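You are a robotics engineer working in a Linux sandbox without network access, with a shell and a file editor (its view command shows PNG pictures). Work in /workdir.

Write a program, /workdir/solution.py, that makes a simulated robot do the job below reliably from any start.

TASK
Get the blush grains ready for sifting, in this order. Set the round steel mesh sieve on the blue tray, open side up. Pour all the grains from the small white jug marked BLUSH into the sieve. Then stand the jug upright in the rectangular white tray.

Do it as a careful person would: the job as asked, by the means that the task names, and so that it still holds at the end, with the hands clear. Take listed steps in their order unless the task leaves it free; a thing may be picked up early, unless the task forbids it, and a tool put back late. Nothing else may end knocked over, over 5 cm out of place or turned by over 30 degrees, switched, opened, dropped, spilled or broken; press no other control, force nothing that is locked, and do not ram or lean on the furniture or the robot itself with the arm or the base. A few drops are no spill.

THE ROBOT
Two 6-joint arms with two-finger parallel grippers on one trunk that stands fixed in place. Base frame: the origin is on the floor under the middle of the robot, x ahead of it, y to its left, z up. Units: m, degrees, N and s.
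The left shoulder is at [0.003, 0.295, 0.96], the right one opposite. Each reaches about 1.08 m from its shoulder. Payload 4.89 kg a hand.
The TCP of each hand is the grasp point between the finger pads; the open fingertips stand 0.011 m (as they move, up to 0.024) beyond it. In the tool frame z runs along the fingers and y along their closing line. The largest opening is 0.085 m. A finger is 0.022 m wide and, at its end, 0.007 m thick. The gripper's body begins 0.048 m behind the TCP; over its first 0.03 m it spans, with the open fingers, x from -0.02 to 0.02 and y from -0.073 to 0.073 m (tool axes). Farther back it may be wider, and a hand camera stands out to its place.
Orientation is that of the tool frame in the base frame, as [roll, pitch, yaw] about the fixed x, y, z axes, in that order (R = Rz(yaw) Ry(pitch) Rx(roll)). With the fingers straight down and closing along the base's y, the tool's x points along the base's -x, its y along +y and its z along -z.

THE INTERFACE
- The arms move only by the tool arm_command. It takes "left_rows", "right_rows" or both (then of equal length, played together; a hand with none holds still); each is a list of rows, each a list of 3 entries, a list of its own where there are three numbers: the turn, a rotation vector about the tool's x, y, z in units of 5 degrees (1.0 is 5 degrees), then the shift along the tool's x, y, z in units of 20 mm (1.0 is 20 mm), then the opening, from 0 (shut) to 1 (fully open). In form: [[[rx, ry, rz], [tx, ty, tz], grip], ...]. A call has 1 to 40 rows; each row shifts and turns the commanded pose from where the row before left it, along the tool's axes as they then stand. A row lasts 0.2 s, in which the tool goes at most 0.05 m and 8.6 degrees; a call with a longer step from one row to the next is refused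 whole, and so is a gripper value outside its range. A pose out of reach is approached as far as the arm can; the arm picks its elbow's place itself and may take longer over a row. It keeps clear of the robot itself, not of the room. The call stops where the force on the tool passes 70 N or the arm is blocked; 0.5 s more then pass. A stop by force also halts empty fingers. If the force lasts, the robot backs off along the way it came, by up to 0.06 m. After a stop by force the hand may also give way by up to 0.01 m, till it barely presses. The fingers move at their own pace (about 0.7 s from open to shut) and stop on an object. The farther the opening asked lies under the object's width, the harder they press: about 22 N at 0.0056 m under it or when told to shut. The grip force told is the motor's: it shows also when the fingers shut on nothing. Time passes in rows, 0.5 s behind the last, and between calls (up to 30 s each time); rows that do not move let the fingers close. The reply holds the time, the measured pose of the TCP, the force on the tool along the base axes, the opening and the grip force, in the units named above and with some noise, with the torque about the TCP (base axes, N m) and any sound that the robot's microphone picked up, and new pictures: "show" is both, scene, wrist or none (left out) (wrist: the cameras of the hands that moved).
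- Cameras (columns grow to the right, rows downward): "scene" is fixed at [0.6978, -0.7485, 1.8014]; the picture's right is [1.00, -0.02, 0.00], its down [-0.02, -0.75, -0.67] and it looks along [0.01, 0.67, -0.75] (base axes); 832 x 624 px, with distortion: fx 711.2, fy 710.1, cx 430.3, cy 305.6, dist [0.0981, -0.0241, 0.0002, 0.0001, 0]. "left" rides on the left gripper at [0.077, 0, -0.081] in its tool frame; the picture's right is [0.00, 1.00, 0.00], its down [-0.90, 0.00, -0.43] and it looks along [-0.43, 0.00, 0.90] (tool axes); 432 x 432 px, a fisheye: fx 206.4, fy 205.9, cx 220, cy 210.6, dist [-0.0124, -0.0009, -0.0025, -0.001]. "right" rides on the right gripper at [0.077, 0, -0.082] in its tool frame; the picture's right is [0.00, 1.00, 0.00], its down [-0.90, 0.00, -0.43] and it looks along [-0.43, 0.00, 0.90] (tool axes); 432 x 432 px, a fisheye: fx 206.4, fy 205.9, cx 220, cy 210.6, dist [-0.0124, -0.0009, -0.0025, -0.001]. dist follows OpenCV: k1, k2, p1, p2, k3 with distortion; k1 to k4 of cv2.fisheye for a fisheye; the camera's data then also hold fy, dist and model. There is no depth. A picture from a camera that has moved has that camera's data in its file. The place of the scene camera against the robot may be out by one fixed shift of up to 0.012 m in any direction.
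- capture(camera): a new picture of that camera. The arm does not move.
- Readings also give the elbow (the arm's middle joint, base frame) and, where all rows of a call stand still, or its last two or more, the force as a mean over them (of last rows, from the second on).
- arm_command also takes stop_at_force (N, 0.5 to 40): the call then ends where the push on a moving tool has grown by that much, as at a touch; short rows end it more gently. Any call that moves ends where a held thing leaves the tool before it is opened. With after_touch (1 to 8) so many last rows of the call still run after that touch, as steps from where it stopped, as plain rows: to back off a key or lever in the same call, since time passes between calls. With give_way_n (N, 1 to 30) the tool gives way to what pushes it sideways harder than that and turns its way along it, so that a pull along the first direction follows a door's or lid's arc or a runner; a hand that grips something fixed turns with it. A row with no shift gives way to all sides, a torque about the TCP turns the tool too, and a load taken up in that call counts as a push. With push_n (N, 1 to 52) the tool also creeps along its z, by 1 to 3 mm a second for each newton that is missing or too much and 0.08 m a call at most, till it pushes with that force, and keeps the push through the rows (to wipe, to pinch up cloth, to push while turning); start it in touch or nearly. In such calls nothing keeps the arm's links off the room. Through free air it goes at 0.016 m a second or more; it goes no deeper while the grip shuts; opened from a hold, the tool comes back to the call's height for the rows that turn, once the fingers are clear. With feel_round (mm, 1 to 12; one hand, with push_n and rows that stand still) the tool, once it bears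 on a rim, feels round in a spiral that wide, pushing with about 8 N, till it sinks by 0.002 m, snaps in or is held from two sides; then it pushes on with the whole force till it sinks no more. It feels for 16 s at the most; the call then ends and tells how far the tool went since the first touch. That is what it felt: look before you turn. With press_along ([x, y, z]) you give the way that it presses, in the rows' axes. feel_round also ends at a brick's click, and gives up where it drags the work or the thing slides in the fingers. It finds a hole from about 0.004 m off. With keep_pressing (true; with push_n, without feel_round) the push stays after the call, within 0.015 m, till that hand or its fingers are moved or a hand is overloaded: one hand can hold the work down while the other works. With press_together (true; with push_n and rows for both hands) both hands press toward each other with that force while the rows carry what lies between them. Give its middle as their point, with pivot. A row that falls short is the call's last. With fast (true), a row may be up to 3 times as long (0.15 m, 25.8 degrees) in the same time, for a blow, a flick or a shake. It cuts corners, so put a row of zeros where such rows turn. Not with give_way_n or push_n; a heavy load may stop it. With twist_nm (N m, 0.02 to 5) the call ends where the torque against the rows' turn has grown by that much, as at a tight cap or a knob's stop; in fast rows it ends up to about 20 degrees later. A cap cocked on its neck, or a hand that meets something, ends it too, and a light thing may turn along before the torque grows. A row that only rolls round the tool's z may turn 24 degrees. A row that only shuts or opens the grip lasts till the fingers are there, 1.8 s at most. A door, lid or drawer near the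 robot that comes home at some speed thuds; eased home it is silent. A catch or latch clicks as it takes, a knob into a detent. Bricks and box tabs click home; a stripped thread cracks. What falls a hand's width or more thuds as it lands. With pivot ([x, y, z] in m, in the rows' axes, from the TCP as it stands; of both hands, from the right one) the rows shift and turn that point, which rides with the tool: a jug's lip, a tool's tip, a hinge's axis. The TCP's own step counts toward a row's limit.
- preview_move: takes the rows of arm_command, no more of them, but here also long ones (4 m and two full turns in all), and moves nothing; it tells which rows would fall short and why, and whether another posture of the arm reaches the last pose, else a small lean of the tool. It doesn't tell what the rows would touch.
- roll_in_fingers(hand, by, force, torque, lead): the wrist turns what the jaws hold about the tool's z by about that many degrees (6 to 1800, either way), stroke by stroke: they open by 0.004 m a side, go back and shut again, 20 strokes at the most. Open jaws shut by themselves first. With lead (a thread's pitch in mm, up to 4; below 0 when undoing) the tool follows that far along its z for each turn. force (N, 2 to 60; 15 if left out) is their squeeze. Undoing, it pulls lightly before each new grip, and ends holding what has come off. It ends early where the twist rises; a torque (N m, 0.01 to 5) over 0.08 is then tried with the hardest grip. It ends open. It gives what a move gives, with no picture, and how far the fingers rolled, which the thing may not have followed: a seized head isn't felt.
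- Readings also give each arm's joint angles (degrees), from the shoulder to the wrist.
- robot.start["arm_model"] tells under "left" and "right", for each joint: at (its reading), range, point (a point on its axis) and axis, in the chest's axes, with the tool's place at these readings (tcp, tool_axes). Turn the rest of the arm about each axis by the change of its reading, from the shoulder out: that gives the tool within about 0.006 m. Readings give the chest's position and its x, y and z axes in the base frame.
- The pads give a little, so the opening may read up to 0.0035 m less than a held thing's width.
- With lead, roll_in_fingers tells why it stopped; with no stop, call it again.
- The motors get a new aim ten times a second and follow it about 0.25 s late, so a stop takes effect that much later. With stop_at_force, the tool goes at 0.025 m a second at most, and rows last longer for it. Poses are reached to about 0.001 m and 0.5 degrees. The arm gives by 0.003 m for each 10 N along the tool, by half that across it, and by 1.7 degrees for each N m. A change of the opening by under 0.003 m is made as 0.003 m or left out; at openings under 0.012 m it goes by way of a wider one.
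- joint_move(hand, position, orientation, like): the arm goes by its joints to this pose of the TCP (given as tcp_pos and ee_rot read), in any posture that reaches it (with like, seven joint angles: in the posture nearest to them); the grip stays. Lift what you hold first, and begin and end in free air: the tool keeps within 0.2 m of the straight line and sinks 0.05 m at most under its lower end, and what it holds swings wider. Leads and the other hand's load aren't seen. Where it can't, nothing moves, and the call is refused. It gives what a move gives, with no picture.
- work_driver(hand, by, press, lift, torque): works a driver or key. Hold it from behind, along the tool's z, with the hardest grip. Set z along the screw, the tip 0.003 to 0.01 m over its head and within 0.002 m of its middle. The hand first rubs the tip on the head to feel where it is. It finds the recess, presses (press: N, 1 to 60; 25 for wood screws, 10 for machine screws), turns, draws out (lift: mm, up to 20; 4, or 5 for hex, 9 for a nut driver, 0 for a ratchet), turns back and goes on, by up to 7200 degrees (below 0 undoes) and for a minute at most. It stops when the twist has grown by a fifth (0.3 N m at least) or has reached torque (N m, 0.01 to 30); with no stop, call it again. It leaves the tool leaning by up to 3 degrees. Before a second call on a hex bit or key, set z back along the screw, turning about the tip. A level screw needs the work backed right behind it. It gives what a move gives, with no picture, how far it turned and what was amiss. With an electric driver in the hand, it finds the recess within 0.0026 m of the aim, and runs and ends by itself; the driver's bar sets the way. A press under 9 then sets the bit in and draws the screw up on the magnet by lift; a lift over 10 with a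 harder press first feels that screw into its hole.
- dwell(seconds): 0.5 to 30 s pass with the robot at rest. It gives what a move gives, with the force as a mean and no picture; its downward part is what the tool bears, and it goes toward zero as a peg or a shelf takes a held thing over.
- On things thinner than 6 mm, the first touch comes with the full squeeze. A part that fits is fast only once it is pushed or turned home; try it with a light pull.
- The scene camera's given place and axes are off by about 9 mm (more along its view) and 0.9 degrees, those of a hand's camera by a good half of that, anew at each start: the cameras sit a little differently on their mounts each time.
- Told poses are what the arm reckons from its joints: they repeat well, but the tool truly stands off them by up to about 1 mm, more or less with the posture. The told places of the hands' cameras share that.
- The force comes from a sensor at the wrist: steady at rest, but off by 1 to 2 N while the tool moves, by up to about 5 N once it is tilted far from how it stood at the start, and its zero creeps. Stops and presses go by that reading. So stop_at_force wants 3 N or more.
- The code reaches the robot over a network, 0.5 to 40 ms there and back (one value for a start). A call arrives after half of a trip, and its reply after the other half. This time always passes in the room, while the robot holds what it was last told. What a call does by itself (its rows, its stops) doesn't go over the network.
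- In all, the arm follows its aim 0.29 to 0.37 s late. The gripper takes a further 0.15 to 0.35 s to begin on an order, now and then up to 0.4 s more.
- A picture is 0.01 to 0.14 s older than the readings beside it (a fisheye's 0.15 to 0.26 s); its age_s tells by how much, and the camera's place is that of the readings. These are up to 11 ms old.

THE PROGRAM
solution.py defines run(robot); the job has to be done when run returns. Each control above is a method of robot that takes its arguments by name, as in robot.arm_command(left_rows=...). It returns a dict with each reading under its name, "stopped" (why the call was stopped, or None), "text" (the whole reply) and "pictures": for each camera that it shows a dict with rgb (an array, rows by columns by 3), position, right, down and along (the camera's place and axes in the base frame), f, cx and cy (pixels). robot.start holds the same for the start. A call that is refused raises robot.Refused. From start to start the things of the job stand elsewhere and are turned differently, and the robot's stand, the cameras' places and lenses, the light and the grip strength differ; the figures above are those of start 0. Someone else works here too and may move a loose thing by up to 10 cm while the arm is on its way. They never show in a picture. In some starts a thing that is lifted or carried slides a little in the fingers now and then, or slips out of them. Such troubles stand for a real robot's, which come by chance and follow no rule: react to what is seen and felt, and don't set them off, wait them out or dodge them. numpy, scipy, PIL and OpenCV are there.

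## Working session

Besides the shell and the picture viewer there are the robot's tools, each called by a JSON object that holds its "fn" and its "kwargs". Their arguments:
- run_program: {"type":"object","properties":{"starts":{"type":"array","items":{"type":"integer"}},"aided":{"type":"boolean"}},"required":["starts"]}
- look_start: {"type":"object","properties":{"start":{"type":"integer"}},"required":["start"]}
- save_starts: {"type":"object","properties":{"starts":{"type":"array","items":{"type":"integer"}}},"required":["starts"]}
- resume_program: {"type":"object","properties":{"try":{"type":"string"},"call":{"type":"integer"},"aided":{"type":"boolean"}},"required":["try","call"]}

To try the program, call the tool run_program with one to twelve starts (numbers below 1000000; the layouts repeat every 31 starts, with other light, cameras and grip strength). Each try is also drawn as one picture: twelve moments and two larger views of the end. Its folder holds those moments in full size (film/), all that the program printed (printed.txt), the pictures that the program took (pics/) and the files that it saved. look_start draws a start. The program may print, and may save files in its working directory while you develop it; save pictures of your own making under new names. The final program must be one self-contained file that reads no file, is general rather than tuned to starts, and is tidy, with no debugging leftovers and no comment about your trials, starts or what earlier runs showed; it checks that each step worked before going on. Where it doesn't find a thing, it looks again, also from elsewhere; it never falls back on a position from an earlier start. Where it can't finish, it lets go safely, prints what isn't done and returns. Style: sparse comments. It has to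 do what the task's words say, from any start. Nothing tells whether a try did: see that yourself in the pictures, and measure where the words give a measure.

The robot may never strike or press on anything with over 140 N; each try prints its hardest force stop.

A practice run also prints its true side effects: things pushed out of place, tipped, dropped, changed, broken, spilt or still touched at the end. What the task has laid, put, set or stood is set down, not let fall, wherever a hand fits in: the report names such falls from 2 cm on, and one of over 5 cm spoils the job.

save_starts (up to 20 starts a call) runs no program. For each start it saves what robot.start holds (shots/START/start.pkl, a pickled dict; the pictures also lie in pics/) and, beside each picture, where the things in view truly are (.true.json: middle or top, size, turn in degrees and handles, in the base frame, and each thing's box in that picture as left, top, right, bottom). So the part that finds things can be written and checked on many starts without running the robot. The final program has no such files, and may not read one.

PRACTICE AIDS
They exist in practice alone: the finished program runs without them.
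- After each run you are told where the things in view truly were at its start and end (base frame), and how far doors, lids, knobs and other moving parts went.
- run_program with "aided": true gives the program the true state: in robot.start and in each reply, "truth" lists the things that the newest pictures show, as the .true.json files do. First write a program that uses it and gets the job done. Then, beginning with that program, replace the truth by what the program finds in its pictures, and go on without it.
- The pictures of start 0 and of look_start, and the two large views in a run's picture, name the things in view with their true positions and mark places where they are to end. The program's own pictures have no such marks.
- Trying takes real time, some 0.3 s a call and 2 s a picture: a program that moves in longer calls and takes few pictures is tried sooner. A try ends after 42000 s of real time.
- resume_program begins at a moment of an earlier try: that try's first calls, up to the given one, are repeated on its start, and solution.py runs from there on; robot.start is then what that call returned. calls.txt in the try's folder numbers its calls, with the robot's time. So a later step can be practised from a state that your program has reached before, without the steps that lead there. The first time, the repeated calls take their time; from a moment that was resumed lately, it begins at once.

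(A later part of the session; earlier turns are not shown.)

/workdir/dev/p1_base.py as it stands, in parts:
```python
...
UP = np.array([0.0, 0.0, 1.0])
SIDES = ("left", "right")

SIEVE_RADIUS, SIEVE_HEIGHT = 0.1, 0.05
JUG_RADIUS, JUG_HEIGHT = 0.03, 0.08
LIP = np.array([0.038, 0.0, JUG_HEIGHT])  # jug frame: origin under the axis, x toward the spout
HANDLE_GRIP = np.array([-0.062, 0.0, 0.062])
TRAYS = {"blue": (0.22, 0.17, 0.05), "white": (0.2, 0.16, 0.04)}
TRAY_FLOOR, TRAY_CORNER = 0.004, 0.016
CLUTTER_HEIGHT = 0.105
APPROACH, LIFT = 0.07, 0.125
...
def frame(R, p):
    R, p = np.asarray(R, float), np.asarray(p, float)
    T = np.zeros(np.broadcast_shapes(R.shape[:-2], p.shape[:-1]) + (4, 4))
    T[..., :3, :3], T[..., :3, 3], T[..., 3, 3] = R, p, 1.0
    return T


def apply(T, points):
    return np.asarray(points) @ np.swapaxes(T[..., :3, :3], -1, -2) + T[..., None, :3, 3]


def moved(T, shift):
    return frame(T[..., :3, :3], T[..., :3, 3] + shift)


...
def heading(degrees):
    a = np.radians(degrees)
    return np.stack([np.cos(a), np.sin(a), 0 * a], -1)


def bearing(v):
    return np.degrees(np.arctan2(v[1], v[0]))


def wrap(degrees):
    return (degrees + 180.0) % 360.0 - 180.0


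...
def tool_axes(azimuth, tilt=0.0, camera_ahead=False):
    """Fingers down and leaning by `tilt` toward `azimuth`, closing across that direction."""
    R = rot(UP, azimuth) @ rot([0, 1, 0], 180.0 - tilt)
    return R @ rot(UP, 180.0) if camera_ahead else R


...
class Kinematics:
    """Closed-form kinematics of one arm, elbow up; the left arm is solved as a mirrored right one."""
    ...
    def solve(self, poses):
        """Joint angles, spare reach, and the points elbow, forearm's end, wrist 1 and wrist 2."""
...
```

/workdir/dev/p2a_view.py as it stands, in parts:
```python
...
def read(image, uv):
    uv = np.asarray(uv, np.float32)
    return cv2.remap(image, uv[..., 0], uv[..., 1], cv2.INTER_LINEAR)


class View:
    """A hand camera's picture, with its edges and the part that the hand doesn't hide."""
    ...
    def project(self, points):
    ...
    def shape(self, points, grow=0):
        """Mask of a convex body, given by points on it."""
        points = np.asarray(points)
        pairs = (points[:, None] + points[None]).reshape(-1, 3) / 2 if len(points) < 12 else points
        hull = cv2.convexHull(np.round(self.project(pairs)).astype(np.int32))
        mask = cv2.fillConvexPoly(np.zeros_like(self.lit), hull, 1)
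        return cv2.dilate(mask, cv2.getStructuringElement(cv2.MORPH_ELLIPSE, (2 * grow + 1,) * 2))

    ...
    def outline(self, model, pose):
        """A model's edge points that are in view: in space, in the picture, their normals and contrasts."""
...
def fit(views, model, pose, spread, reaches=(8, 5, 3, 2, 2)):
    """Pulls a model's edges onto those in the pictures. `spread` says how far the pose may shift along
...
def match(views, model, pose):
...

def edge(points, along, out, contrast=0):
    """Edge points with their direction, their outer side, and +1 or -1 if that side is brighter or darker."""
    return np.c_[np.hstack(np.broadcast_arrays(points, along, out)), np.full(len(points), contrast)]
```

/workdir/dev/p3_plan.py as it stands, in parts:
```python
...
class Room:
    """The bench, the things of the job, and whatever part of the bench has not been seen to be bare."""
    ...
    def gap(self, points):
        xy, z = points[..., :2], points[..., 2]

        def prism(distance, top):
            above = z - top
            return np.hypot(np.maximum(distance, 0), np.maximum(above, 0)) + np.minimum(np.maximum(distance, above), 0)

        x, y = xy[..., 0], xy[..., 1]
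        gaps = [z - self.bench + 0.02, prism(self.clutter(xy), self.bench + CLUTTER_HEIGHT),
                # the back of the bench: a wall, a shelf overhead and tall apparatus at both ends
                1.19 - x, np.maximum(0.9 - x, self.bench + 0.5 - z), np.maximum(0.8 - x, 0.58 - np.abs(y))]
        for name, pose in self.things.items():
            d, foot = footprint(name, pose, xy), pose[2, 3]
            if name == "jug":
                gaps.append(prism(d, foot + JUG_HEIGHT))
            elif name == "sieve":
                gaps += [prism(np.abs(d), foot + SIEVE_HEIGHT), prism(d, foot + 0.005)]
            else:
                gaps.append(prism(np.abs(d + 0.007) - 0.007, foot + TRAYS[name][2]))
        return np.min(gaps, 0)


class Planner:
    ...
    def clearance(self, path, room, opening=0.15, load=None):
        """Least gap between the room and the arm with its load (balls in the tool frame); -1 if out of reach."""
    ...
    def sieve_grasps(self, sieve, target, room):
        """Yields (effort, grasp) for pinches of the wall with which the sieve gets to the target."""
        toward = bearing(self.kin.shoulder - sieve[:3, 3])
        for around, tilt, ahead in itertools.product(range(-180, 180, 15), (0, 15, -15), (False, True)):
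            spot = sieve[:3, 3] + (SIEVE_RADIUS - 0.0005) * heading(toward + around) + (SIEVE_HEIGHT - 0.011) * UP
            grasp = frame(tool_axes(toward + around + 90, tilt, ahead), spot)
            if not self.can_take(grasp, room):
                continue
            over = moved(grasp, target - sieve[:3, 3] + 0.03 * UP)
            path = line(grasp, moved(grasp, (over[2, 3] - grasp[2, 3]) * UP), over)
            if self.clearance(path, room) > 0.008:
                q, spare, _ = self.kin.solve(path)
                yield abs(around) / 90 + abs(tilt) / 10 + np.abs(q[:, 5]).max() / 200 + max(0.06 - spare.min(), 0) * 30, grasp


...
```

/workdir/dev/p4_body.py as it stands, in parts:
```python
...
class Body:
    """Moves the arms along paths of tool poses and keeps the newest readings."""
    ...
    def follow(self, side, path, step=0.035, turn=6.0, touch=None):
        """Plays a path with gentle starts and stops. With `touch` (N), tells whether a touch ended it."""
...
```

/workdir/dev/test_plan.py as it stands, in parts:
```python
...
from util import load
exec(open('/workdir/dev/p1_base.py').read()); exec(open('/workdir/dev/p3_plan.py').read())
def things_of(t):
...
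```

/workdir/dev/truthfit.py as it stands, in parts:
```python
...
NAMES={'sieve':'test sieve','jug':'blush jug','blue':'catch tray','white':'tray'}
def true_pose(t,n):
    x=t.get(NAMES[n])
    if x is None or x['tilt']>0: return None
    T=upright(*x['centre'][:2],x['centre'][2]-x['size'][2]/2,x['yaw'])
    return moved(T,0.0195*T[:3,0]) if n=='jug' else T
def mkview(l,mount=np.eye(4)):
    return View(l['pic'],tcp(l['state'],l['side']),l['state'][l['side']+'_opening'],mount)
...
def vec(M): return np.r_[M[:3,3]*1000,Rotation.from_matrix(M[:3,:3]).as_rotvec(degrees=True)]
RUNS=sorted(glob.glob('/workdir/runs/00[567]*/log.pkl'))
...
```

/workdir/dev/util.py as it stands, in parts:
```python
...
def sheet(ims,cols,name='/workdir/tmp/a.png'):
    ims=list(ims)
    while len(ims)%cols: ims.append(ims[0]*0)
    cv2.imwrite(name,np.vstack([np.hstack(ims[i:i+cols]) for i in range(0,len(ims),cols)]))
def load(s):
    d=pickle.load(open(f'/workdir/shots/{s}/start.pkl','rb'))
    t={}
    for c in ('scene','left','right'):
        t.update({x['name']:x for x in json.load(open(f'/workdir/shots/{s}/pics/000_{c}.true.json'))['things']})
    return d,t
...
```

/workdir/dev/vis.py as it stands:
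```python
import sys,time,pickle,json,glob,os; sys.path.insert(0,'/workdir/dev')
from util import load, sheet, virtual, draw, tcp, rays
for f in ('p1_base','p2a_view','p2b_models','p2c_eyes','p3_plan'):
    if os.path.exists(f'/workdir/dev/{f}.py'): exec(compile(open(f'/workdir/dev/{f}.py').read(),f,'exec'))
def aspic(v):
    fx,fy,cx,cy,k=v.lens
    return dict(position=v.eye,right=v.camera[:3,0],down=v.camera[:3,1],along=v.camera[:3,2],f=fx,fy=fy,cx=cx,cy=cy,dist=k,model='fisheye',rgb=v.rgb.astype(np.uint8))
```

```bash
cd /workdir && python3 - <<'E'
import re
p=open('dev/p1_base.py').read()
p=p.replace('''SIEVE_RADIUS, SIEVE_HEIGHT = 0.1, 0.05
JUG_RADIUS, JUG_HEIGHT = 0.03, 0.08
''','''BENCH_HEIGHT = 0.88
SIEVE_RADIUS, SIEVE_HEIGHT, SIEVE_WALL = 0.1, 0.05, 0.003
JUG_RADIUS, JUG_HEIGHT, JUG_FOOT_RADIUS = 0.03, 0.08, 0.0275
''')
p=p.replace('''TRAYS = {"blue": (0.22, 0.17, 0.05), "white": (0.2, 0.16, 0.04)}
TRAY_FLOOR, TRAY_CORNER = 0.004, 0.016
''','''HANDLE_RADIUS = 0.006
TRAYS = {"blue": (0.231, 0.181, 0.05), "white": (0.212, 0.172, 0.04)}
TRAY_FLOOR, TRAY_CORNER, TRAY_LIP = 0.004, 0.016, 0.0085
''')
open('dev/p1_base.py','w').write(p)
p=open('dev/p3_plan.py').read()
p=p.replace("prism(np.abs(d + 0.007) - 0.007,","prism(np.abs(d + 0.009) - 0.009,")
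p=p.replace("(SIEVE_RADIUS - 0.0005) * heading","(SIEVE_RADIUS - SIEVE_WALL / 2) * heading")
open('dev/p3_plan.py','w').write(p)
E
cat > dev/p2b_models.py <<'E'


# ---------------------------------------------------------------- edge models

# straight edges of one open finger in the tool frame: from, to (mm), and the brighter side
FINGER_EDGES = np.array([
    [[11.4, 43.7, 3.8], [11.3, 43.7, -24.4], [0, 1, 0]],
    [[-10.5, 42.6, 5.3], [-10.3, 42.5, -24.6], [0, -1, 0]],
    [[6.3, 42.8, 9.9], [-6.8, 42.7, 9.8], [0, 0, 1]],
    [[11.2, 49.3, -7.0], [11.2, 49.2, -26.1], [0, -1, 0]],
    [[17.1, 37.6, -58.6], [17.3, 28.9, -68.8], [0, 1, 0]],
    [[-11.7, 61.4, -47.0], [-12.3, 59.3, -66.2], [0, -1, 0]],
    [[12.0, 73.3, -44.3], [11.2, 72.1, -59.6], [0, 1, 0]],
    [[10.0, 13.8, -49.6], [9.9, 6.8, -49.6], [0, 0, 1]],
    [[9.9, 5.8, -50.1], [9.8, 1.5, -51.3], [0, 0, 1]]])
HANDLE = np.array([[x, 0, z] for x, z in ((-0.034, 0.07), (-0.058, 0.0675), (-0.0665, 0.064), (-0.07, 0.056),
                                          (-0.07, 0.03), (-0.0665, 0.0225), (-0.058, 0.02), (-0.034, 0.02))])


def edge(points, along, out, contrast=0):
    """Edge points with their direction, their outer side, and +1 or -1 if that side is brighter or darker."""
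    return np.c_[np.hstack(np.broadcast_arrays(points, along, out)), np.full(len(points), contrast)]


def circle(radius, z, count):
    out = heading(np.arange(count) * 360.0 / count)
    return radius * out + z * UP, np.cross(UP, out), out


def curve(points, count):
    """Evenly spaced points along a polyline, and its direction there."""
    points = np.asarray(points, float)
    run = np.append(0, np.cumsum(np.linalg.norm(np.diff(points, axis=0), axis=1)))
    marks = np.linspace(0, run[-1], 2 * count + 1)
    dense = np.stack([np.interp(marks, run, c) for c in points.T], -1)
    along = dense[2::2] - dense[:-2:2]
    return dense[1::2], along / np.linalg.norm(along, axis=1, keepdims=True)


def loop(points, count):
    points, along = curve(points, count)
    return points, along, np.cross(along, UP)


def through_mouth(points, eye, radius, top):
    """Whether points in an open cylinder can be seen through its mouth."""
    mouth = points + (eye - points) * ((top - points[:, 2]) / (eye[2] - points[:, 2]))[:, None]
    return (np.hypot(mouth[:, 0], mouth[:, 1]) < radius) & (eye[2] > top)


def tray_rim(name, inset, count):
    centres = np.array([[1, 1, 0], [-1, 1, 0], [-1, -1, 0], [1, -1, 0]]) * (np.array(TRAYS[name]) / 2 - TRAY_CORNER)
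    arcs = [c + (TRAY_CORNER - inset) * heading(90.0 * k + np.linspace(0, 90, 7)) for k, c in enumerate(centres)]
    return loop(np.vstack(arcs + [arcs[0][:1]]) + TRAYS[name][2] * UP, count)


def jug_rim(radius, count):
    angles = np.linspace(0, 360, 73)
    spout = (LIP[0] - JUG_RADIUS) * np.clip(1 - np.abs(wrap(angles)) / 36.0, 0, 1) ** 1.6
    return loop((radius + spout)[:, None] * heading(angles) + JUG_HEIGHT * UP, count)


SIEVE_EDGES = [edge(*circle(SIEVE_RADIUS - SIEVE_WALL, SIEVE_HEIGHT, 96), 1), edge(*circle(SIEVE_RADIUS, SIEVE_HEIGHT, 96)),
               edge(*circle(SIEVE_RADIUS - 0.0005, 0.0, 48)), edge(*circle(SIEVE_RADIUS - 0.0078, 0.0035, 48), -1)]
JUG_EDGES = [edge(*jug_rim(JUG_RADIUS + 0.0007, 48), -1), edge(*jug_rim(JUG_RADIUS - 0.0032, 48), 1),
             edge(*circle(JUG_FOOT_RADIUS - 0.001, 0.0, 36), -1)]
TRAY_EDGES = {name: np.vstack([edge(*tray_rim(name, 0.0, 110), contrast), edge(*tray_rim(name, TRAY_LIP, 60), 1)])
              for name, contrast in (("blue", 0), ("white", -1))}
HANDLE_LINE = curve(HANDLE, 20)


def facing(edges, eye):
    return ((eye - edges[:, :3]) * edges[:, 6:9]).sum(1)


def sieve_model(eye):
    inner, outer, foot, mesh = SIEVE_EDGES
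    near = facing(outer, eye) > 0
    return np.vstack([inner[~near], outer[near], foot[facing(foot, eye) > 0.03],
                      mesh[through_mouth(mesh[:, :3], eye, SIEVE_RADIUS - 0.008, SIEVE_HEIGHT)]])


def jug_model(eye):
    outer, inner, foot = JUG_EDGES
    near, flat = facing(outer, eye) > 0, np.hypot(eye[0], eye[1])
    parts = [outer[~near], inner[near]] if eye[2] > JUG_HEIGHT + 0.01 else [outer[near]]
    parts.append(foot[(facing(foot, eye) > 0.02) & (np.abs(foot[:, 1]) > 0.009) | (eye[2] < 0)])
    slope = (JUG_RADIUS - JUG_FOOT_RADIUS) / JUG_HEIGHT
    tangent = (JUG_FOOT_RADIUS + slope * eye[2]) / max(flat, 1e-6)
    for side in (-1, 1) if tangent < 0.6 else ():
        out = heading(bearing(eye) + side * np.degrees(np.arccos(tangent)))
        parts.append(edge(*curve([(JUG_FOOT_RADIUS + slope * z) * out + z * UP for z in (0.003, 0.07)], 10), out, -1))
    middle, along = HANDLE_LINE
    sight = (eye - middle) / np.linalg.norm(eye - middle, axis=1, keepdims=True)
    across = np.cross(along, sight)
    slant = np.linalg.norm(across, axis=1)
    across /= slant[:, None] + 1e-12
    ray = middle[:, None] + np.linspace(0.005, 0.13, 14)[:, None] * sight[:, None]
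    hidden = (np.hypot(ray[..., 0], ray[..., 1]) < JUG_RADIUS + 0.001) & (np.abs(ray[..., 2] - 0.04) < 0.04)
    for side in (-1, 1):
        parts.append(edge(middle + side * HANDLE_RADIUS * across, along, side * across, -1)[~hidden.any(1) & (slant > 0.3)])
    return np.vstack(parts)


MODELS = {"sieve": sieve_model, "jug": jug_model,
          "blue": lambda eye: TRAY_EDGES["blue"], "white": lambda eye: TRAY_EDGES["white"]}


def find_mount(view):
    """How the camera sits against its told place, from the open fingers; and how well they match."""
    view.open = view.lit
    fingers = np.linalg.inv(view.camera) @ view.tool
    edges = np.vstack([edge(*curve(apply(fingers, e[:2] / 1000), 8), fingers[:3, :3] @ e[2], 1)
                       for e in np.vstack([FINGER_EDGES, FINGER_EDGES * [1, -1, 1]])])

    def model(eye):
        return edges

    points, _, normal, _ = view.outline(model, view.camera)
    shifts = np.array(list(itertools.product(np.linspace(-0.018, 0.018, 19), repeat=3))) @ view.camera[:3, :3].T
    uv = view.project(points + shifts[:, None])
    rise = sum(read(cv2.GaussianBlur(g.mean(2) * view.lit, (0, 0), 1.5), uv) * n
               for g, n in zip((view.gx, view.gy), normal.T))
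    best = np.argsort(-(rise / (np.abs(rise) + 0.02)).mean(1))[:3]
    pose, quality = max((fit([view], model, moved(view.camera, shift), [0.006] * 3 + [0.35] * 3, (4, 3, 2, 2))
                         for shift in shifts[best]), key=lambda found: found[1])
    return np.linalg.inv(pose) @ view.camera, quality
E
python3 - <<'E'
p=open('/workdir/dev/p2a_view.py').read()
p=p[:p.index('\n\ndef edge(')]
open('/workdir/dev/p2a_view.py','w').write(p)
E
cat > /tmp/z.py <<'E'
__name__='x'
exec(open('/workdir/dev/truthfit.py').read())
ref=pickle.load(open('tmp/mounts3.pkl','rb')); Mf={}; E=[]
for s in range(40):
    d,t=load(s)
    for side in SIDES:
        M,q=find_mount(View(d['pictures'][side],tcp(d,side),0.085)); Mf[s,side]=M; E.append(np.r_[vec(M)-vec(ref[s,side]),q])
E=np.array(E); print(E.std(0).round(2),abs(E).max(0).round(2),E[:,6].min())
pickle.dump(Mf,open('tmp/mountsf.pkl','wb'))
R={}
for r in RUNS:
    s=int(r.split('start')[1].split('/')[0])
    for l in pickle.load(open(r,'rb')):
        if l['side']=='scene': continue
        v=mkview(l,Mf[s,l['side']])
        for n in NAMES:
            p=true_pose(l['truth'],n)
            if p is None or np.linalg.norm(p[:3,3]-v.eye)>0.5 or len(v.outline(MODELS[n],p)[0])<50: continue
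            if l['tag'].startswith(('pour','lost')): continue
            f,q=fit([v],MODELS[n],moved(p,[.003,-.003,0]),[.02,.02,1e-4,1e-3,1e-3,15])
            R.setdefault((n,l['tag']),[]).append(np.r_[(f[:2,3]-p[:2,3])*1000,wrap(bearing(f[:3,0])-bearing(p[:3,0]))*(n!='sieve'),q])
for k in sorted(R):
    a=np.array(R[k]); print(k,len(a),'mean',a[:,:3].mean(0).round(1),'sd',a[:,:3].std(0).round(1),'max',abs(a[:,:3]).max(0).round(1),'q',a[:,3].min().round(2),a[:,3].mean().round(2))
E
time python3 /tmp/z.py
```

```text
[0.34 0.19 0.08 0.15 0.16 0.14 0.01] [1.44 0.53 0.2  0.4  0.52 0.52 0.93] 0.8494063752599718
('blue', 'final') 8 mean [ 2.  -1.5  0.1] sd [2.2 2.1 0.4] max [6.4 6.5 0.7] q 0.35 0.42
('blue', 'jug after') 1 mean [ 0.4 -3.7 -0.2] sd [0. 0. 0.] max [0.4 3.7 0.2] q 0.53 0.53
('blue', 'jug at') 5 mean [1.5 0.6 1.5] sd [2.  0.6 0.9] max [4.3 1.4 2.8] q 0.32 0.36
('blue', 'jug lifted') 6 mean [ 5.  -0.1  2.3] sd [3.2 4.5 2.6] max [7.7 8.1 6.6] q 0.22 0.32
('blue', 'jug pre') 5 mean [ 1.1 -0.2  1.2] sd [2.2 1.1 1.2] max [4.5 2.3 3.4] q 0.28 0.36
('blue', 'jug shut') 5 mean [1.  1.3 1.4] sd [1.9 0.9 0.6] max [3.9 2.8 2. ] q 0.33 0.38
('blue', 'sieve after') 11 mean [ 1.  -0.6  0.3] sd [1.3 2.4 0.3] max [4.7 6.1 0.6] q 0.38 0.43
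('blue', 'sieve over') 11 mean [ 0.8 -0.4  0.2] sd [1.3 2.8 0.2] max [4.6 6.7 0.5] q 0.39 0.49
('blue', 'sieve set') 11 mean [ 1.4 -1.4 -0.6] sd [1.7 2.8 1.1] max [4.8 6.2 3.4] q 0.27 0.4
('blue', 'survey') 22 mean [-0.4 -0.3 -0. ] sd [1.2 1.1 0.3] max [2.7 2.5 0.6] q 0.66 0.71
('jug', 'final') 1 mean [-0.7  2.1  2.2] sd [0. 0. 0.] max [0.7 2.1 2.2] q 0.32 0.32
('jug', 'jug after') 8 mean [ 0.6 -0.2  0.5] sd [0.8 0.8 1. ] max [1.7 1.4 2.6] q 0.53 0.58
('jug', 'jug at') 10 mean [-0.  -0.3  0.4] sd [1.  1.  1.1] max [2.6 2.1 3.4] q 0.46 0.61
('jug', 'jug lifted') 5 mean [ 0.4 -0.2 -0. ] sd [1.  0.5 0.3] max [2.1 0.8 0.4] q 0.66 0.75
('jug', 'jug over') 5 mean [ 0.2 -0.1  1.6] sd [0.6 1.3 2.8] max [0.9 2.  7.1] q 0.39 0.53
('jug', 'jug pre') 10 mean [ 0.  -0.5  0.1] sd [0.9 1.2 0.4] max [2.2 2.4 0.8] q 0.45 0.72
('jug', 'jug set') 4 mean [ 0.1 -0.2  0.6] sd [0.6 1.1 2.2] max [0.9 1.5 4.3] q 0.54 0.57
('jug', 'jug shut') 10 mean [ 0.1 -0.2  0. ] sd [0.9 1.1 0.6] max [2.5 2.1 1. ] q 0.48 0.7
('jug', 'sieve after') 1 mean [-0.5  0.2  0.3] sd [0. 0. 0.] max [0.5 0.2 0.3] q 0.67 0.67
('jug', 'survey') 16 mean [ 1.  -0.1  0.2] sd [1.5 1.8 0.5] max [4.4 3.8 1.3] q 0.42 0.64
('sieve', 'final') 8 mean [-0.  -0.1  0. ] sd [0.9 0.6 0. ] max [1.9 1.3 0. ] q 0.69 0.74
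('sieve', 'jug at') 3 mean [-1.3 -1.2  0. ] sd [1.9 1.1 0. ] max [3.8 2.2 0. ] q 0.66 0.7
('sieve', 'jug lifted') 5 mean [-0.3 -1.4  0. ] sd [2.5 2.  0. ] max [4.5 3.6 0. ] q 0.61 0.69
('sieve', 'jug pre') 5 mean [ 1.7 -2.   0. ] sd [3.  1.4 0. ] max [7.  3.9 0. ] q 0.7 0.74
('sieve', 'jug shut') 3 mean [-1.1 -1.   0. ] sd [1.7 0.9 0. ] max [3.3 1.7 0. ] q 0.65 0.7
('sieve', 'sieve after') 11 mean [0.6 0.5 0. ] sd [0.9 1.1 0. ] max [1.7 2.7 0. ] q 0.64 0.72
('sieve', 'sieve at') 10 mean [ 0.8 -0.8  0. ] sd [1.2 1.6 0. ] max [2.9 3.2 0. ] q 0.44 0.51
('sieve', 'sieve pre') 21 mean [ 1.  -0.8  0. ] sd [0.9 2.1 0. ] max [3.3 5.5 0. ] q 0.09 0.5
('sieve', 'sieve set') 3 mean [1.2 0.7 0. ] sd [1.1 0.5 0. ] max [2.8 1.3 0. ] q 0.5 0.57
('sieve', 'survey') 16 mean [-0.1 -0.8  0. ] sd [1.2 1.1 0. ] max [2.5 2.8 0. ] q 0.54 0.63
('white', 'final') 1 mean [-1.5  0.8 -0.2] sd [0. 0. 0.] max [1.5 0.8 0.2] q 0.75 0.75
('white', 'jug after') 8 mean [-0.5  0.2 -0.1] sd [1.1 0.6 0.3] max [2.6 1.1 0.7] q 0.7 0.76
('white', 'jug at') 3 mean [-4.2  2.5  0.2] sd [2.  0.8 0.4] max [6.7 3.5 0.7] q 0.52 0.59
('white', 'jug lifted') 3 mean [-0.9 -1.1 -0.2] sd [1.1 0.6 0.4] max [2.3 1.8 0.7] q 0.59 0.64
('white', 'jug over') 8 mean [-0.5  0.2 -0.1] sd [0.8 0.9 0.3] max [1.6 1.9 0.6] q 0.5 0.6
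('white', 'jug pre') 4 mean [-2.  -0.2 -0.2] sd [1.2 0.5 0.9] max [3.9 0.9 1.7] q 0.58 0.59
('white', 'jug set') 8 mean [-0.5  0.2 -0.1] sd [1.1 0.8 0.3] max [2.6 1.8 0.7] q 0.59 0.73
('white', 'jug shut') 3 mean [-4.1  2.4  0.1] sd [1.8 0.7 0.3] max [6.5 3.4 0.5] q 0.53 0.6
('white', 'sieve after') 2 mean [-0.4  0.5  0.2] sd [1.5 1.2 0.1] max [1.9 1.7 0.3] q 0.4 0.43
('white', 'sieve over') 1 mean [ 3.4 -2.  -2.3] sd [0. 0. 0.] max [3.4 2.  2.3] q 0.1 0.1
('white', 'sieve pre') 1 mean [ 2.9  3.1 -0.5] sd [0. 0. 0.] max [2.9 3.1 0.5] q 0.61 0.61
('white', 'survey') 2 mean [-1.3  0.2 -0.1] sd [1.4 0.5 0.1] max [2.7 0.8 0.2] q 0.58 0.63
real	0m9.202s
user	0m8.528s
sys	0m1.161s
```

```bash
cd /workdir && cat > dev/explore4.py <<'E'

import pickle
def run(robot):
    B = Body(robot); P = {s: Planner(B.kin[s]) for s in SIDES}
    log = []; T = {t["name"]: t for t in robot.start["truth"]}
    room = Room(0.88, {}, lambda xy: -np.ones(xy.shape[:-1]))
    def shot(side, tag):
        c = robot.capture(camera=side)
        T.update({t["name"]: t for t in c["truth"]})
        log.append(dict(tag=tag, side=side, state={k: v for k, v in B.state.items() if k not in ("pictures", "text")}, pic=c["pictures"][side], truth=dict(T)))
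    def travel(side, goal):
        B.follow(side, P[side].travel(B.pose(side), goal, room, B.grip[side]))
    def park(side):
        travel(side, frame(tool_axes(0), B.kin[side].shoulder + B.kin[side].mirror * [0.33, -0.1, 0.25]))
    try:
        park("right")
        for side, m in (("left", 1), ("right", -1)):
            for x, y, tilt in ((0.6, 0.08, 0), (0.6, 0.38, 0), (0.8, 0.22, 25)):
                R = tool_axes(0, tilt, tilt > 0)
                travel(side, frame(R, np.array([x, m * y, 1.22]) - R @ [0.077, 0, -0.081])); shot(side, "survey")
            if side == "left": park(side)
    except Exception as e:
        print(repr(e)[:150], "after", len(log))
    pickle.dump(log, open("log.pkl", "wb"))
E
cat dev/p1_base.py dev/p3_plan.py dev/p4_body.py dev/explore4.py > solution.py
```

```text
(no output)
```

{"fn": "run_program", "kwargs": {"starts": [2,6], "aided": true}}

```text
start 2: the program ran to its end; ended at 9 s after 5 calls; force stops 0; side effects: none; picture: runs/008_start2/film.png
truly, at the start (base frame, m): test sieve middle [0.643, -0.299, 0.905], turned -75.0 degrees; catch tray middle [0.721, 0.01, 0.905], turned 135.0 degrees; blush jug middle [0.849, 0.294, 0.92], turned -172.0 degrees; tray middle [1.055, 0.098, 0.9], turned 83.0 degrees; beaker middle [0.723, 0.47, 0.925], turned -171.0 degrees
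truly, at the end (base frame, m): test sieve middle [0.643, -0.299, 0.905], turned -75.0 degrees; catch tray middle [0.721, 0.01, 0.905], turned 135.0 degrees; blush jug middle [0.849, 0.294, 0.92], turned -172.0 degrees; tray middle [1.055, 0.098, 0.9], turned 83.0 degrees; beaker middle [0.723, 0.47, 0.925], turned -171.0 degrees; stirrer plate stir dial middle [0.823, 0.455, 0.93], turned to 0.0 degrees (shut 0.0, open 180.0); stirrer plate heat dial middle [0.823, 0.545, 0.93], turned to 270.0 degrees (shut 270.0, open 0.0); stirrer plate middle [0.965, 0.5, 0.93], turned -90.0 degrees; weighing dish middle [0.62, 0.66, 0.89], turned -180.0 degrees; bench brush middle [0.75, -0.5, 0.919], turned -175.0 degrees
truly, parts that move: stirrer plate stir dial turns from 0 (shut) to 180 (open) degrees: 0 at the start, 0 to 0 on the way, 0 at the end; stirrer plate heat dial turns from 270 (shut) to 0 (open) degrees: 270 at the start, 270 to 270 on the way, 270 at the end
ValueError('all the input arrays must have same number of dimensions, but the array at index 0 has 3 dimension(s) and the array at index 1 has 2 dimen after 2

start 6: the program ran to its end; ended at 9 s after 5 calls; force stops 0; side effects: none; picture: runs/008_start6/film.png
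truly, at the start (base frame, m): test sieve middle [0.753, -0.287, 0.905], turned 58.0 degrees; catch tray middle [0.77, 0.042, 0.905], turned -90.0 degrees; blush jug middle [0.62, 0.115, 0.92], turned 109.0 degrees; tray middle [1.006, 0.151, 0.9], turned 131.0 degrees
truly, at the end (base frame, m): test sieve middle [0.753, -0.287, 0.905], turned 58.0 degrees; catch tray middle [0.77, 0.042, 0.905], turned -90.0 degrees; blush jug middle [0.62, 0.115, 0.92], turned 109.0 degrees; tray middle [1.006, 0.151, 0.9], turned 131.0 degrees; beaker middle [0.69, 0.522, 0.925], turned -172.0 degrees; stirrer plate stir dial middle [0.874, 0.455, 0.93], turned to 0.0 degrees (shut 0.0, open 180.0); stirrer plate heat dial middle [0.874, 0.545, 0.93], turned to 270.0 degrees (shut 270.0, open 0.0); weighing dish middle [0.67, 0.66, 0.89], turned 180.0 degrees; stirrer plate middle [1.015, 0.5, 0.93], turned -90.0 degrees
truly, parts that move: stirrer plate stir dial turns from 0 (shut) to 180 (open) degrees: 0 at the start, 0 to 0 on the way, 0 at the end; stirrer plate heat dial turns from 270 (shut) to 0 (open) degrees: 270 at the start, 270 to 270 on the way, 270 at the end
ValueError('all the input arrays must have same number of dimensions, but the array at index 0 has 3 dimension(s) and the array at index 1 has 2 dimen after 2
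```

```bash
cd /workdir && cat > /tmp/z.py <<'E'
exec(open('/workdir/dev/vis.py').read())
d,t=load(2); K=Kinematics(d,'left'); P=Planner(K); print(K.limits,K.upper,K.fore,K.offset,K.wrist,K.hand)
room = Room(0.88, {}, lambda xy: -np.ones(xy.shape[:-1]))
for az in (0,-20,20,45,90):
  for x, y, tilt in ((0.6, 0.08, 0), (0.6, 0.38, 0), (0.8, 0.22, 25)):
    R = tool_axes(az, tilt, tilt > 0); T=frame(R, np.array([x, y, 1.22]) - R @ [0.077, 0, -0.081])
    q,sp,_=K.solve(T[None]); print(az,x,y,q.round(0),sp.round(3),P.clearance(T[None],room,1))
E
python3 /tmp/z.py
```

```text
[[-166.  166.]
 [ -91.  108.]
 [   6.  160.]
 [ -62.  269.]
 [  22.  158.]
 [-171.  171.]] 0.42499383973326016 0.3919564002783128 0.13394545 0.10004293999999993 0.24211255
0 0.6 0.08 [[18. 28. 55. 83. 90. 18.]] [0.091] 0.13674999999999993
0 0.6 0.38 [[-9. 15. 73. 88. 90. -9.]] [0.161] 0.12549999999999997
0 0.8 0.22 [[   6.   20.   80.  125.   93. -174.]] [0.192] -1.0
-20 0.6 0.08 [[20. 30. 52. 82. 90.  0.]] [0.083] 0.13674999999999993
-20 0.6 0.38 [[ -6.  15.  74.  88.  90. -26.]] [0.162] 0.13674999999999993
-20 0.8 0.22 [[  2.  19.  81. 124.  82. 163.]] [0.197] 0.11238303942701845
20 0.6 0.08 [[16. 26. 59. 84. 90. 36.]] [0.104] 0.13674999999999993
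20 0.6 0.38 [[-11.  14.  74.  89.  90.   9.]] [0.165] 0.12366444896392347
20 0.8 0.22 [[  10.   23.   76.  120.  102. -152.]] [0.171] 0.11238303942701845
45 0.6 0.08 [[14. 21. 65. 86. 90. 59.]] [0.128] 0.13674999999999993
45 0.6 0.38 [[-14.  12.  77.  89.  90.  31.]] [0.179] 0.08831875913286816
45 0.8 0.22 [[  14.   29.   64.  107.  111. -124.]] [0.124] 0.11238303942701845
90 0.6 0.08 [[ 13.  13.  76.  89.  90. 103.]] [0.174] 0.13674999999999993
90 0.6 0.38 [[-18.   4.  86.  90.  90.  72.]] [0.219] 0.12550000000000008
90 0.8 0.22 [[ 15.  51.  22.  66. 114. -73.]] [0.015] 0.049999999999999975
```

```bash
cd /workdir && sed -i 's/R = tool_axes(0, tilt, tilt > 0)/R = tool_axes(-m * 1.5 * tilt, tilt, tilt > 0)/; s/(0.8, 0.22, 25)/(0.86, 0.16, 20)/' dev/explore4.py && cat dev/p1_base.py dev/p3_plan.py dev/p4_body.py dev/explore4.py > solution.py
```

```text
(no output)
```

{"fn": "run_program", "kwargs": {"starts": [2,6], "aided": true}}

```text
start 2: the program ran to its end; ended at 35 s after 14 calls; force stops 0; side effects: none; picture: runs/009_start2/film.png
truly, at the start (base frame, m): test sieve middle [0.643, -0.299, 0.905], turned -75.0 degrees; catch tray middle [0.721, 0.01, 0.905], turned 135.0 degrees; blush jug middle [0.849, 0.294, 0.92], turned -172.0 degrees; tray middle [1.055, 0.098, 0.9], turned 83.0 degrees; beaker middle [0.723, 0.47, 0.925], turned -171.0 degrees
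truly, at the end (base frame, m): test sieve middle [0.643, -0.299, 0.905], turned -75.0 degrees; catch tray middle [0.721, 0.01, 0.905], turned 135.0 degrees; blush jug middle [0.849, 0.294, 0.92], turned -172.0 degrees; tray middle [1.055, 0.098, 0.9], turned 83.0 degrees; powder scoop middle [1.043, -0.32, 0.897], turned -180.0 degrees; bench brush middle [0.75, -0.5, 0.919], turned -175.0 degrees; weighing dish middle [0.62, 0.66, 0.89], turned -180.0 degrees; safety goggles middle [1.04, -0.53, 0.917], turned -100.0 degrees; beaker middle [0.723, 0.47, 0.925], turned -171.0 degrees
truly, parts that move: stirrer plate stir dial turns from 0 (shut) to 180 (open) degrees: 0 at the start, 0 to 0 on the way, 0 at the end; stirrer plate heat dial turns from 270 (shut) to 0 (open) degrees: 270 at the start, 270 to 270 on the way, 270 at the end

start 6: the program ran to its end; ended at 35 s after 14 calls; force stops 0; side effects: none; picture: runs/009_start6/film.png
truly, at the start (base frame, m): test sieve middle [0.753, -0.287, 0.905], turned 58.0 degrees; catch tray middle [0.77, 0.042, 0.905], turned -90.0 degrees; blush jug middle [0.62, 0.115, 0.92], turned 109.0 degrees; tray middle [1.006, 0.151, 0.9], turned 131.0 degrees
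truly, at the end (base frame, m): test sieve middle [0.753, -0.287, 0.905], turned 58.0 degrees; catch tray middle [0.77, 0.042, 0.905], turned -90.0 degrees; blush jug middle [0.62, 0.115, 0.92], turned 109.0 degrees; tray middle [1.006, 0.151, 0.9], turned 131.0 degrees; bench brush middle [0.799, -0.5, 0.919], turned -175.0 degrees; powder scoop middle [1.093, -0.32, 0.897], turned 180.0 degrees; beaker middle [0.69, 0.522, 0.925], turned -172.0 degrees
truly, parts that move: stirrer plate stir dial turns from 0 (shut) to 180 (open) degrees: 0 at the start, 0 to 0 on the way, 0 at the end; stirrer plate heat dial turns from 270 (shut) to 0 (open) degrees: 270 at the start, 270 to 270 on the way, 270 at the end
```

```bash
cd /workdir && cat > /tmp/z.py <<'E'
exec(open('/workdir/dev/vis.py').read())
ims=[]
for r in sorted(glob.glob('runs/009*/log.pkl')):
    ims+=[np.ascontiguousarray(l['pic']['rgb'][:,:,::-1]) for l in pickle.load(open(r,'rb'))]
sheet(ims,4)
E
python3 /tmp/z.py
```

```text
(no output)
```

View /workdir/tmp/a.png

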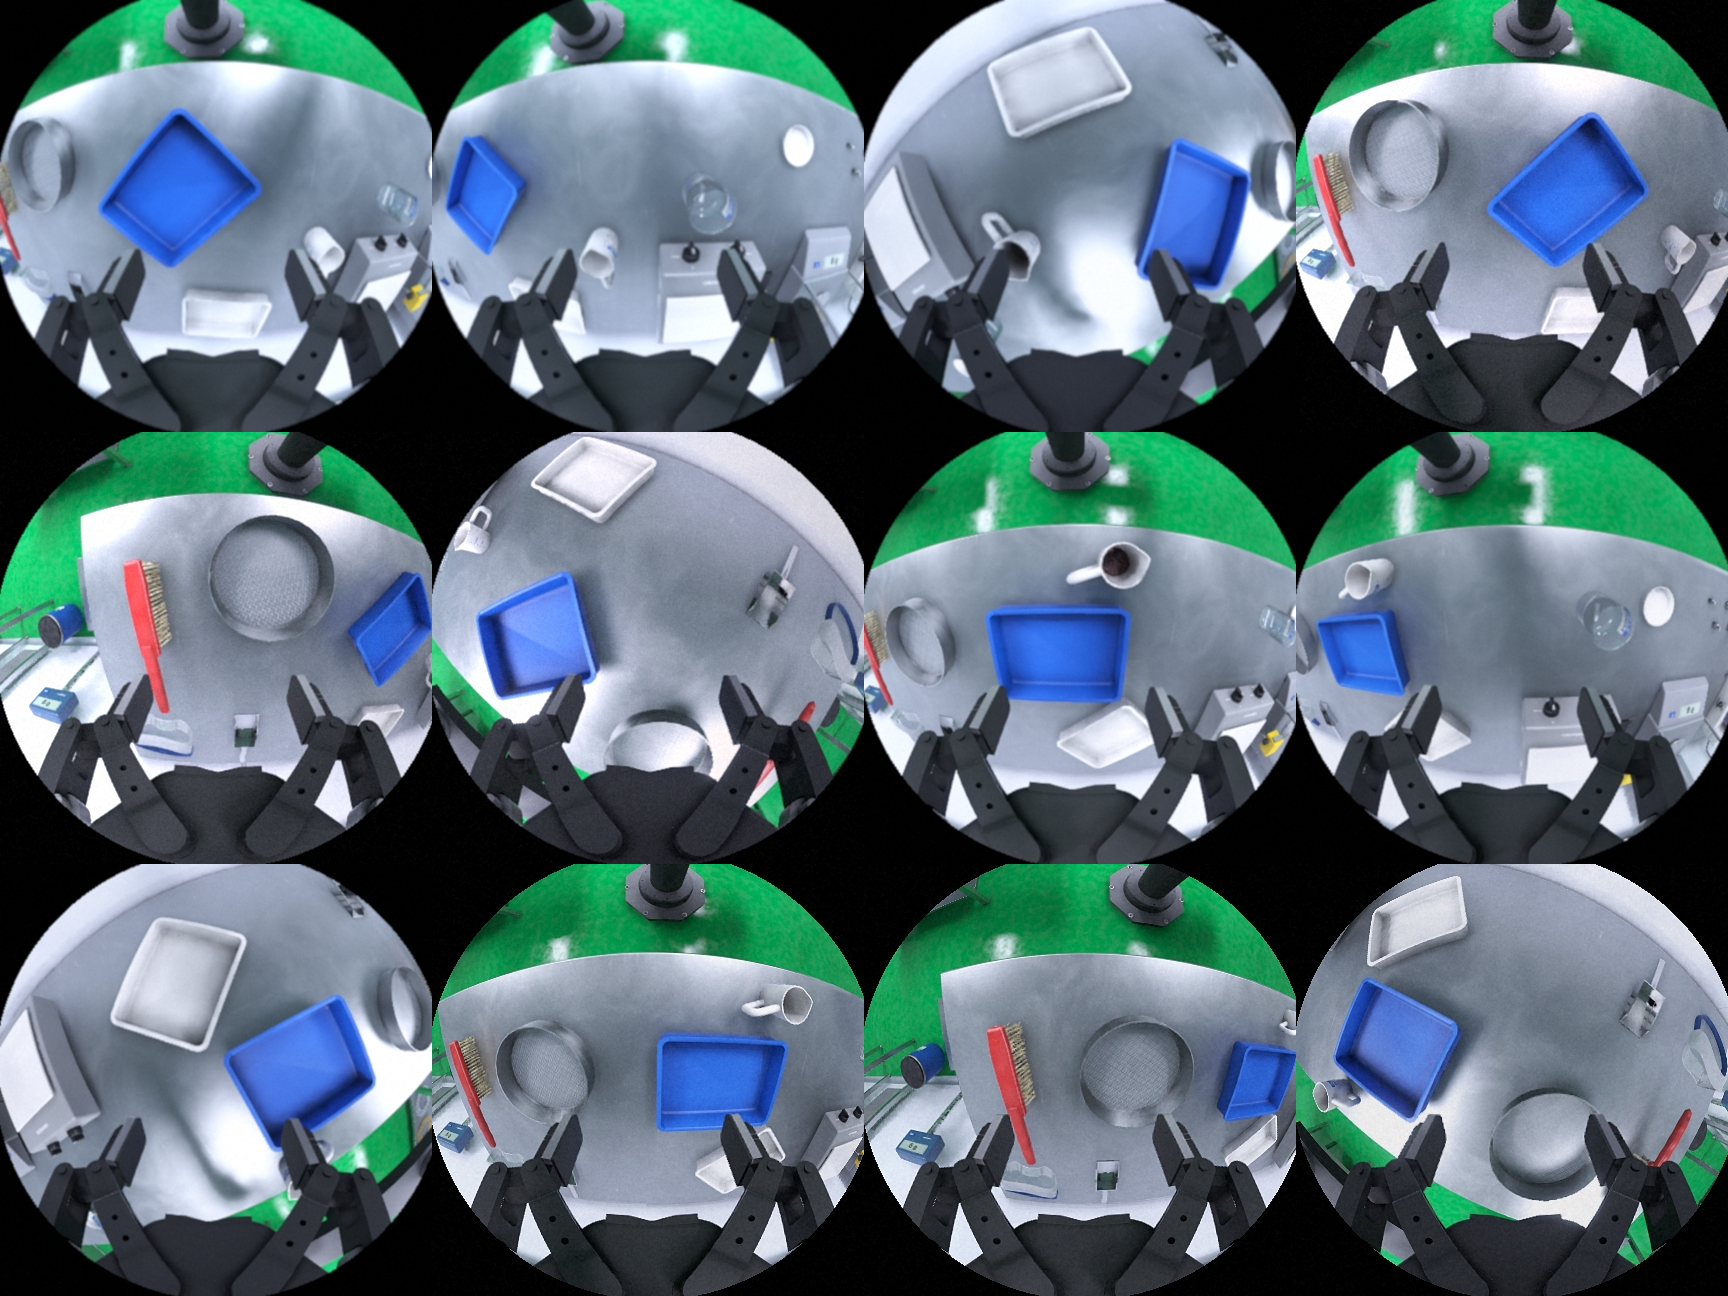

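```bash
cd /workdir && sed -i 's/(0.6, 0.08, 0), (0.6, 0.38, 0)/(0.66, 0.12, 0), (0.68, 0.38, 0)/' dev/explore4.py && cat dev/p1_base.py dev/p3_plan.py dev/p4_body.py dev/explore4.py > solution.py && grep -n "0.66" solution.py
```

```text
466:            for x, y, tilt in ((0.66, 0.12, 0), (0.68, 0.38, 0), (0.86, 0.16, 20)):
```

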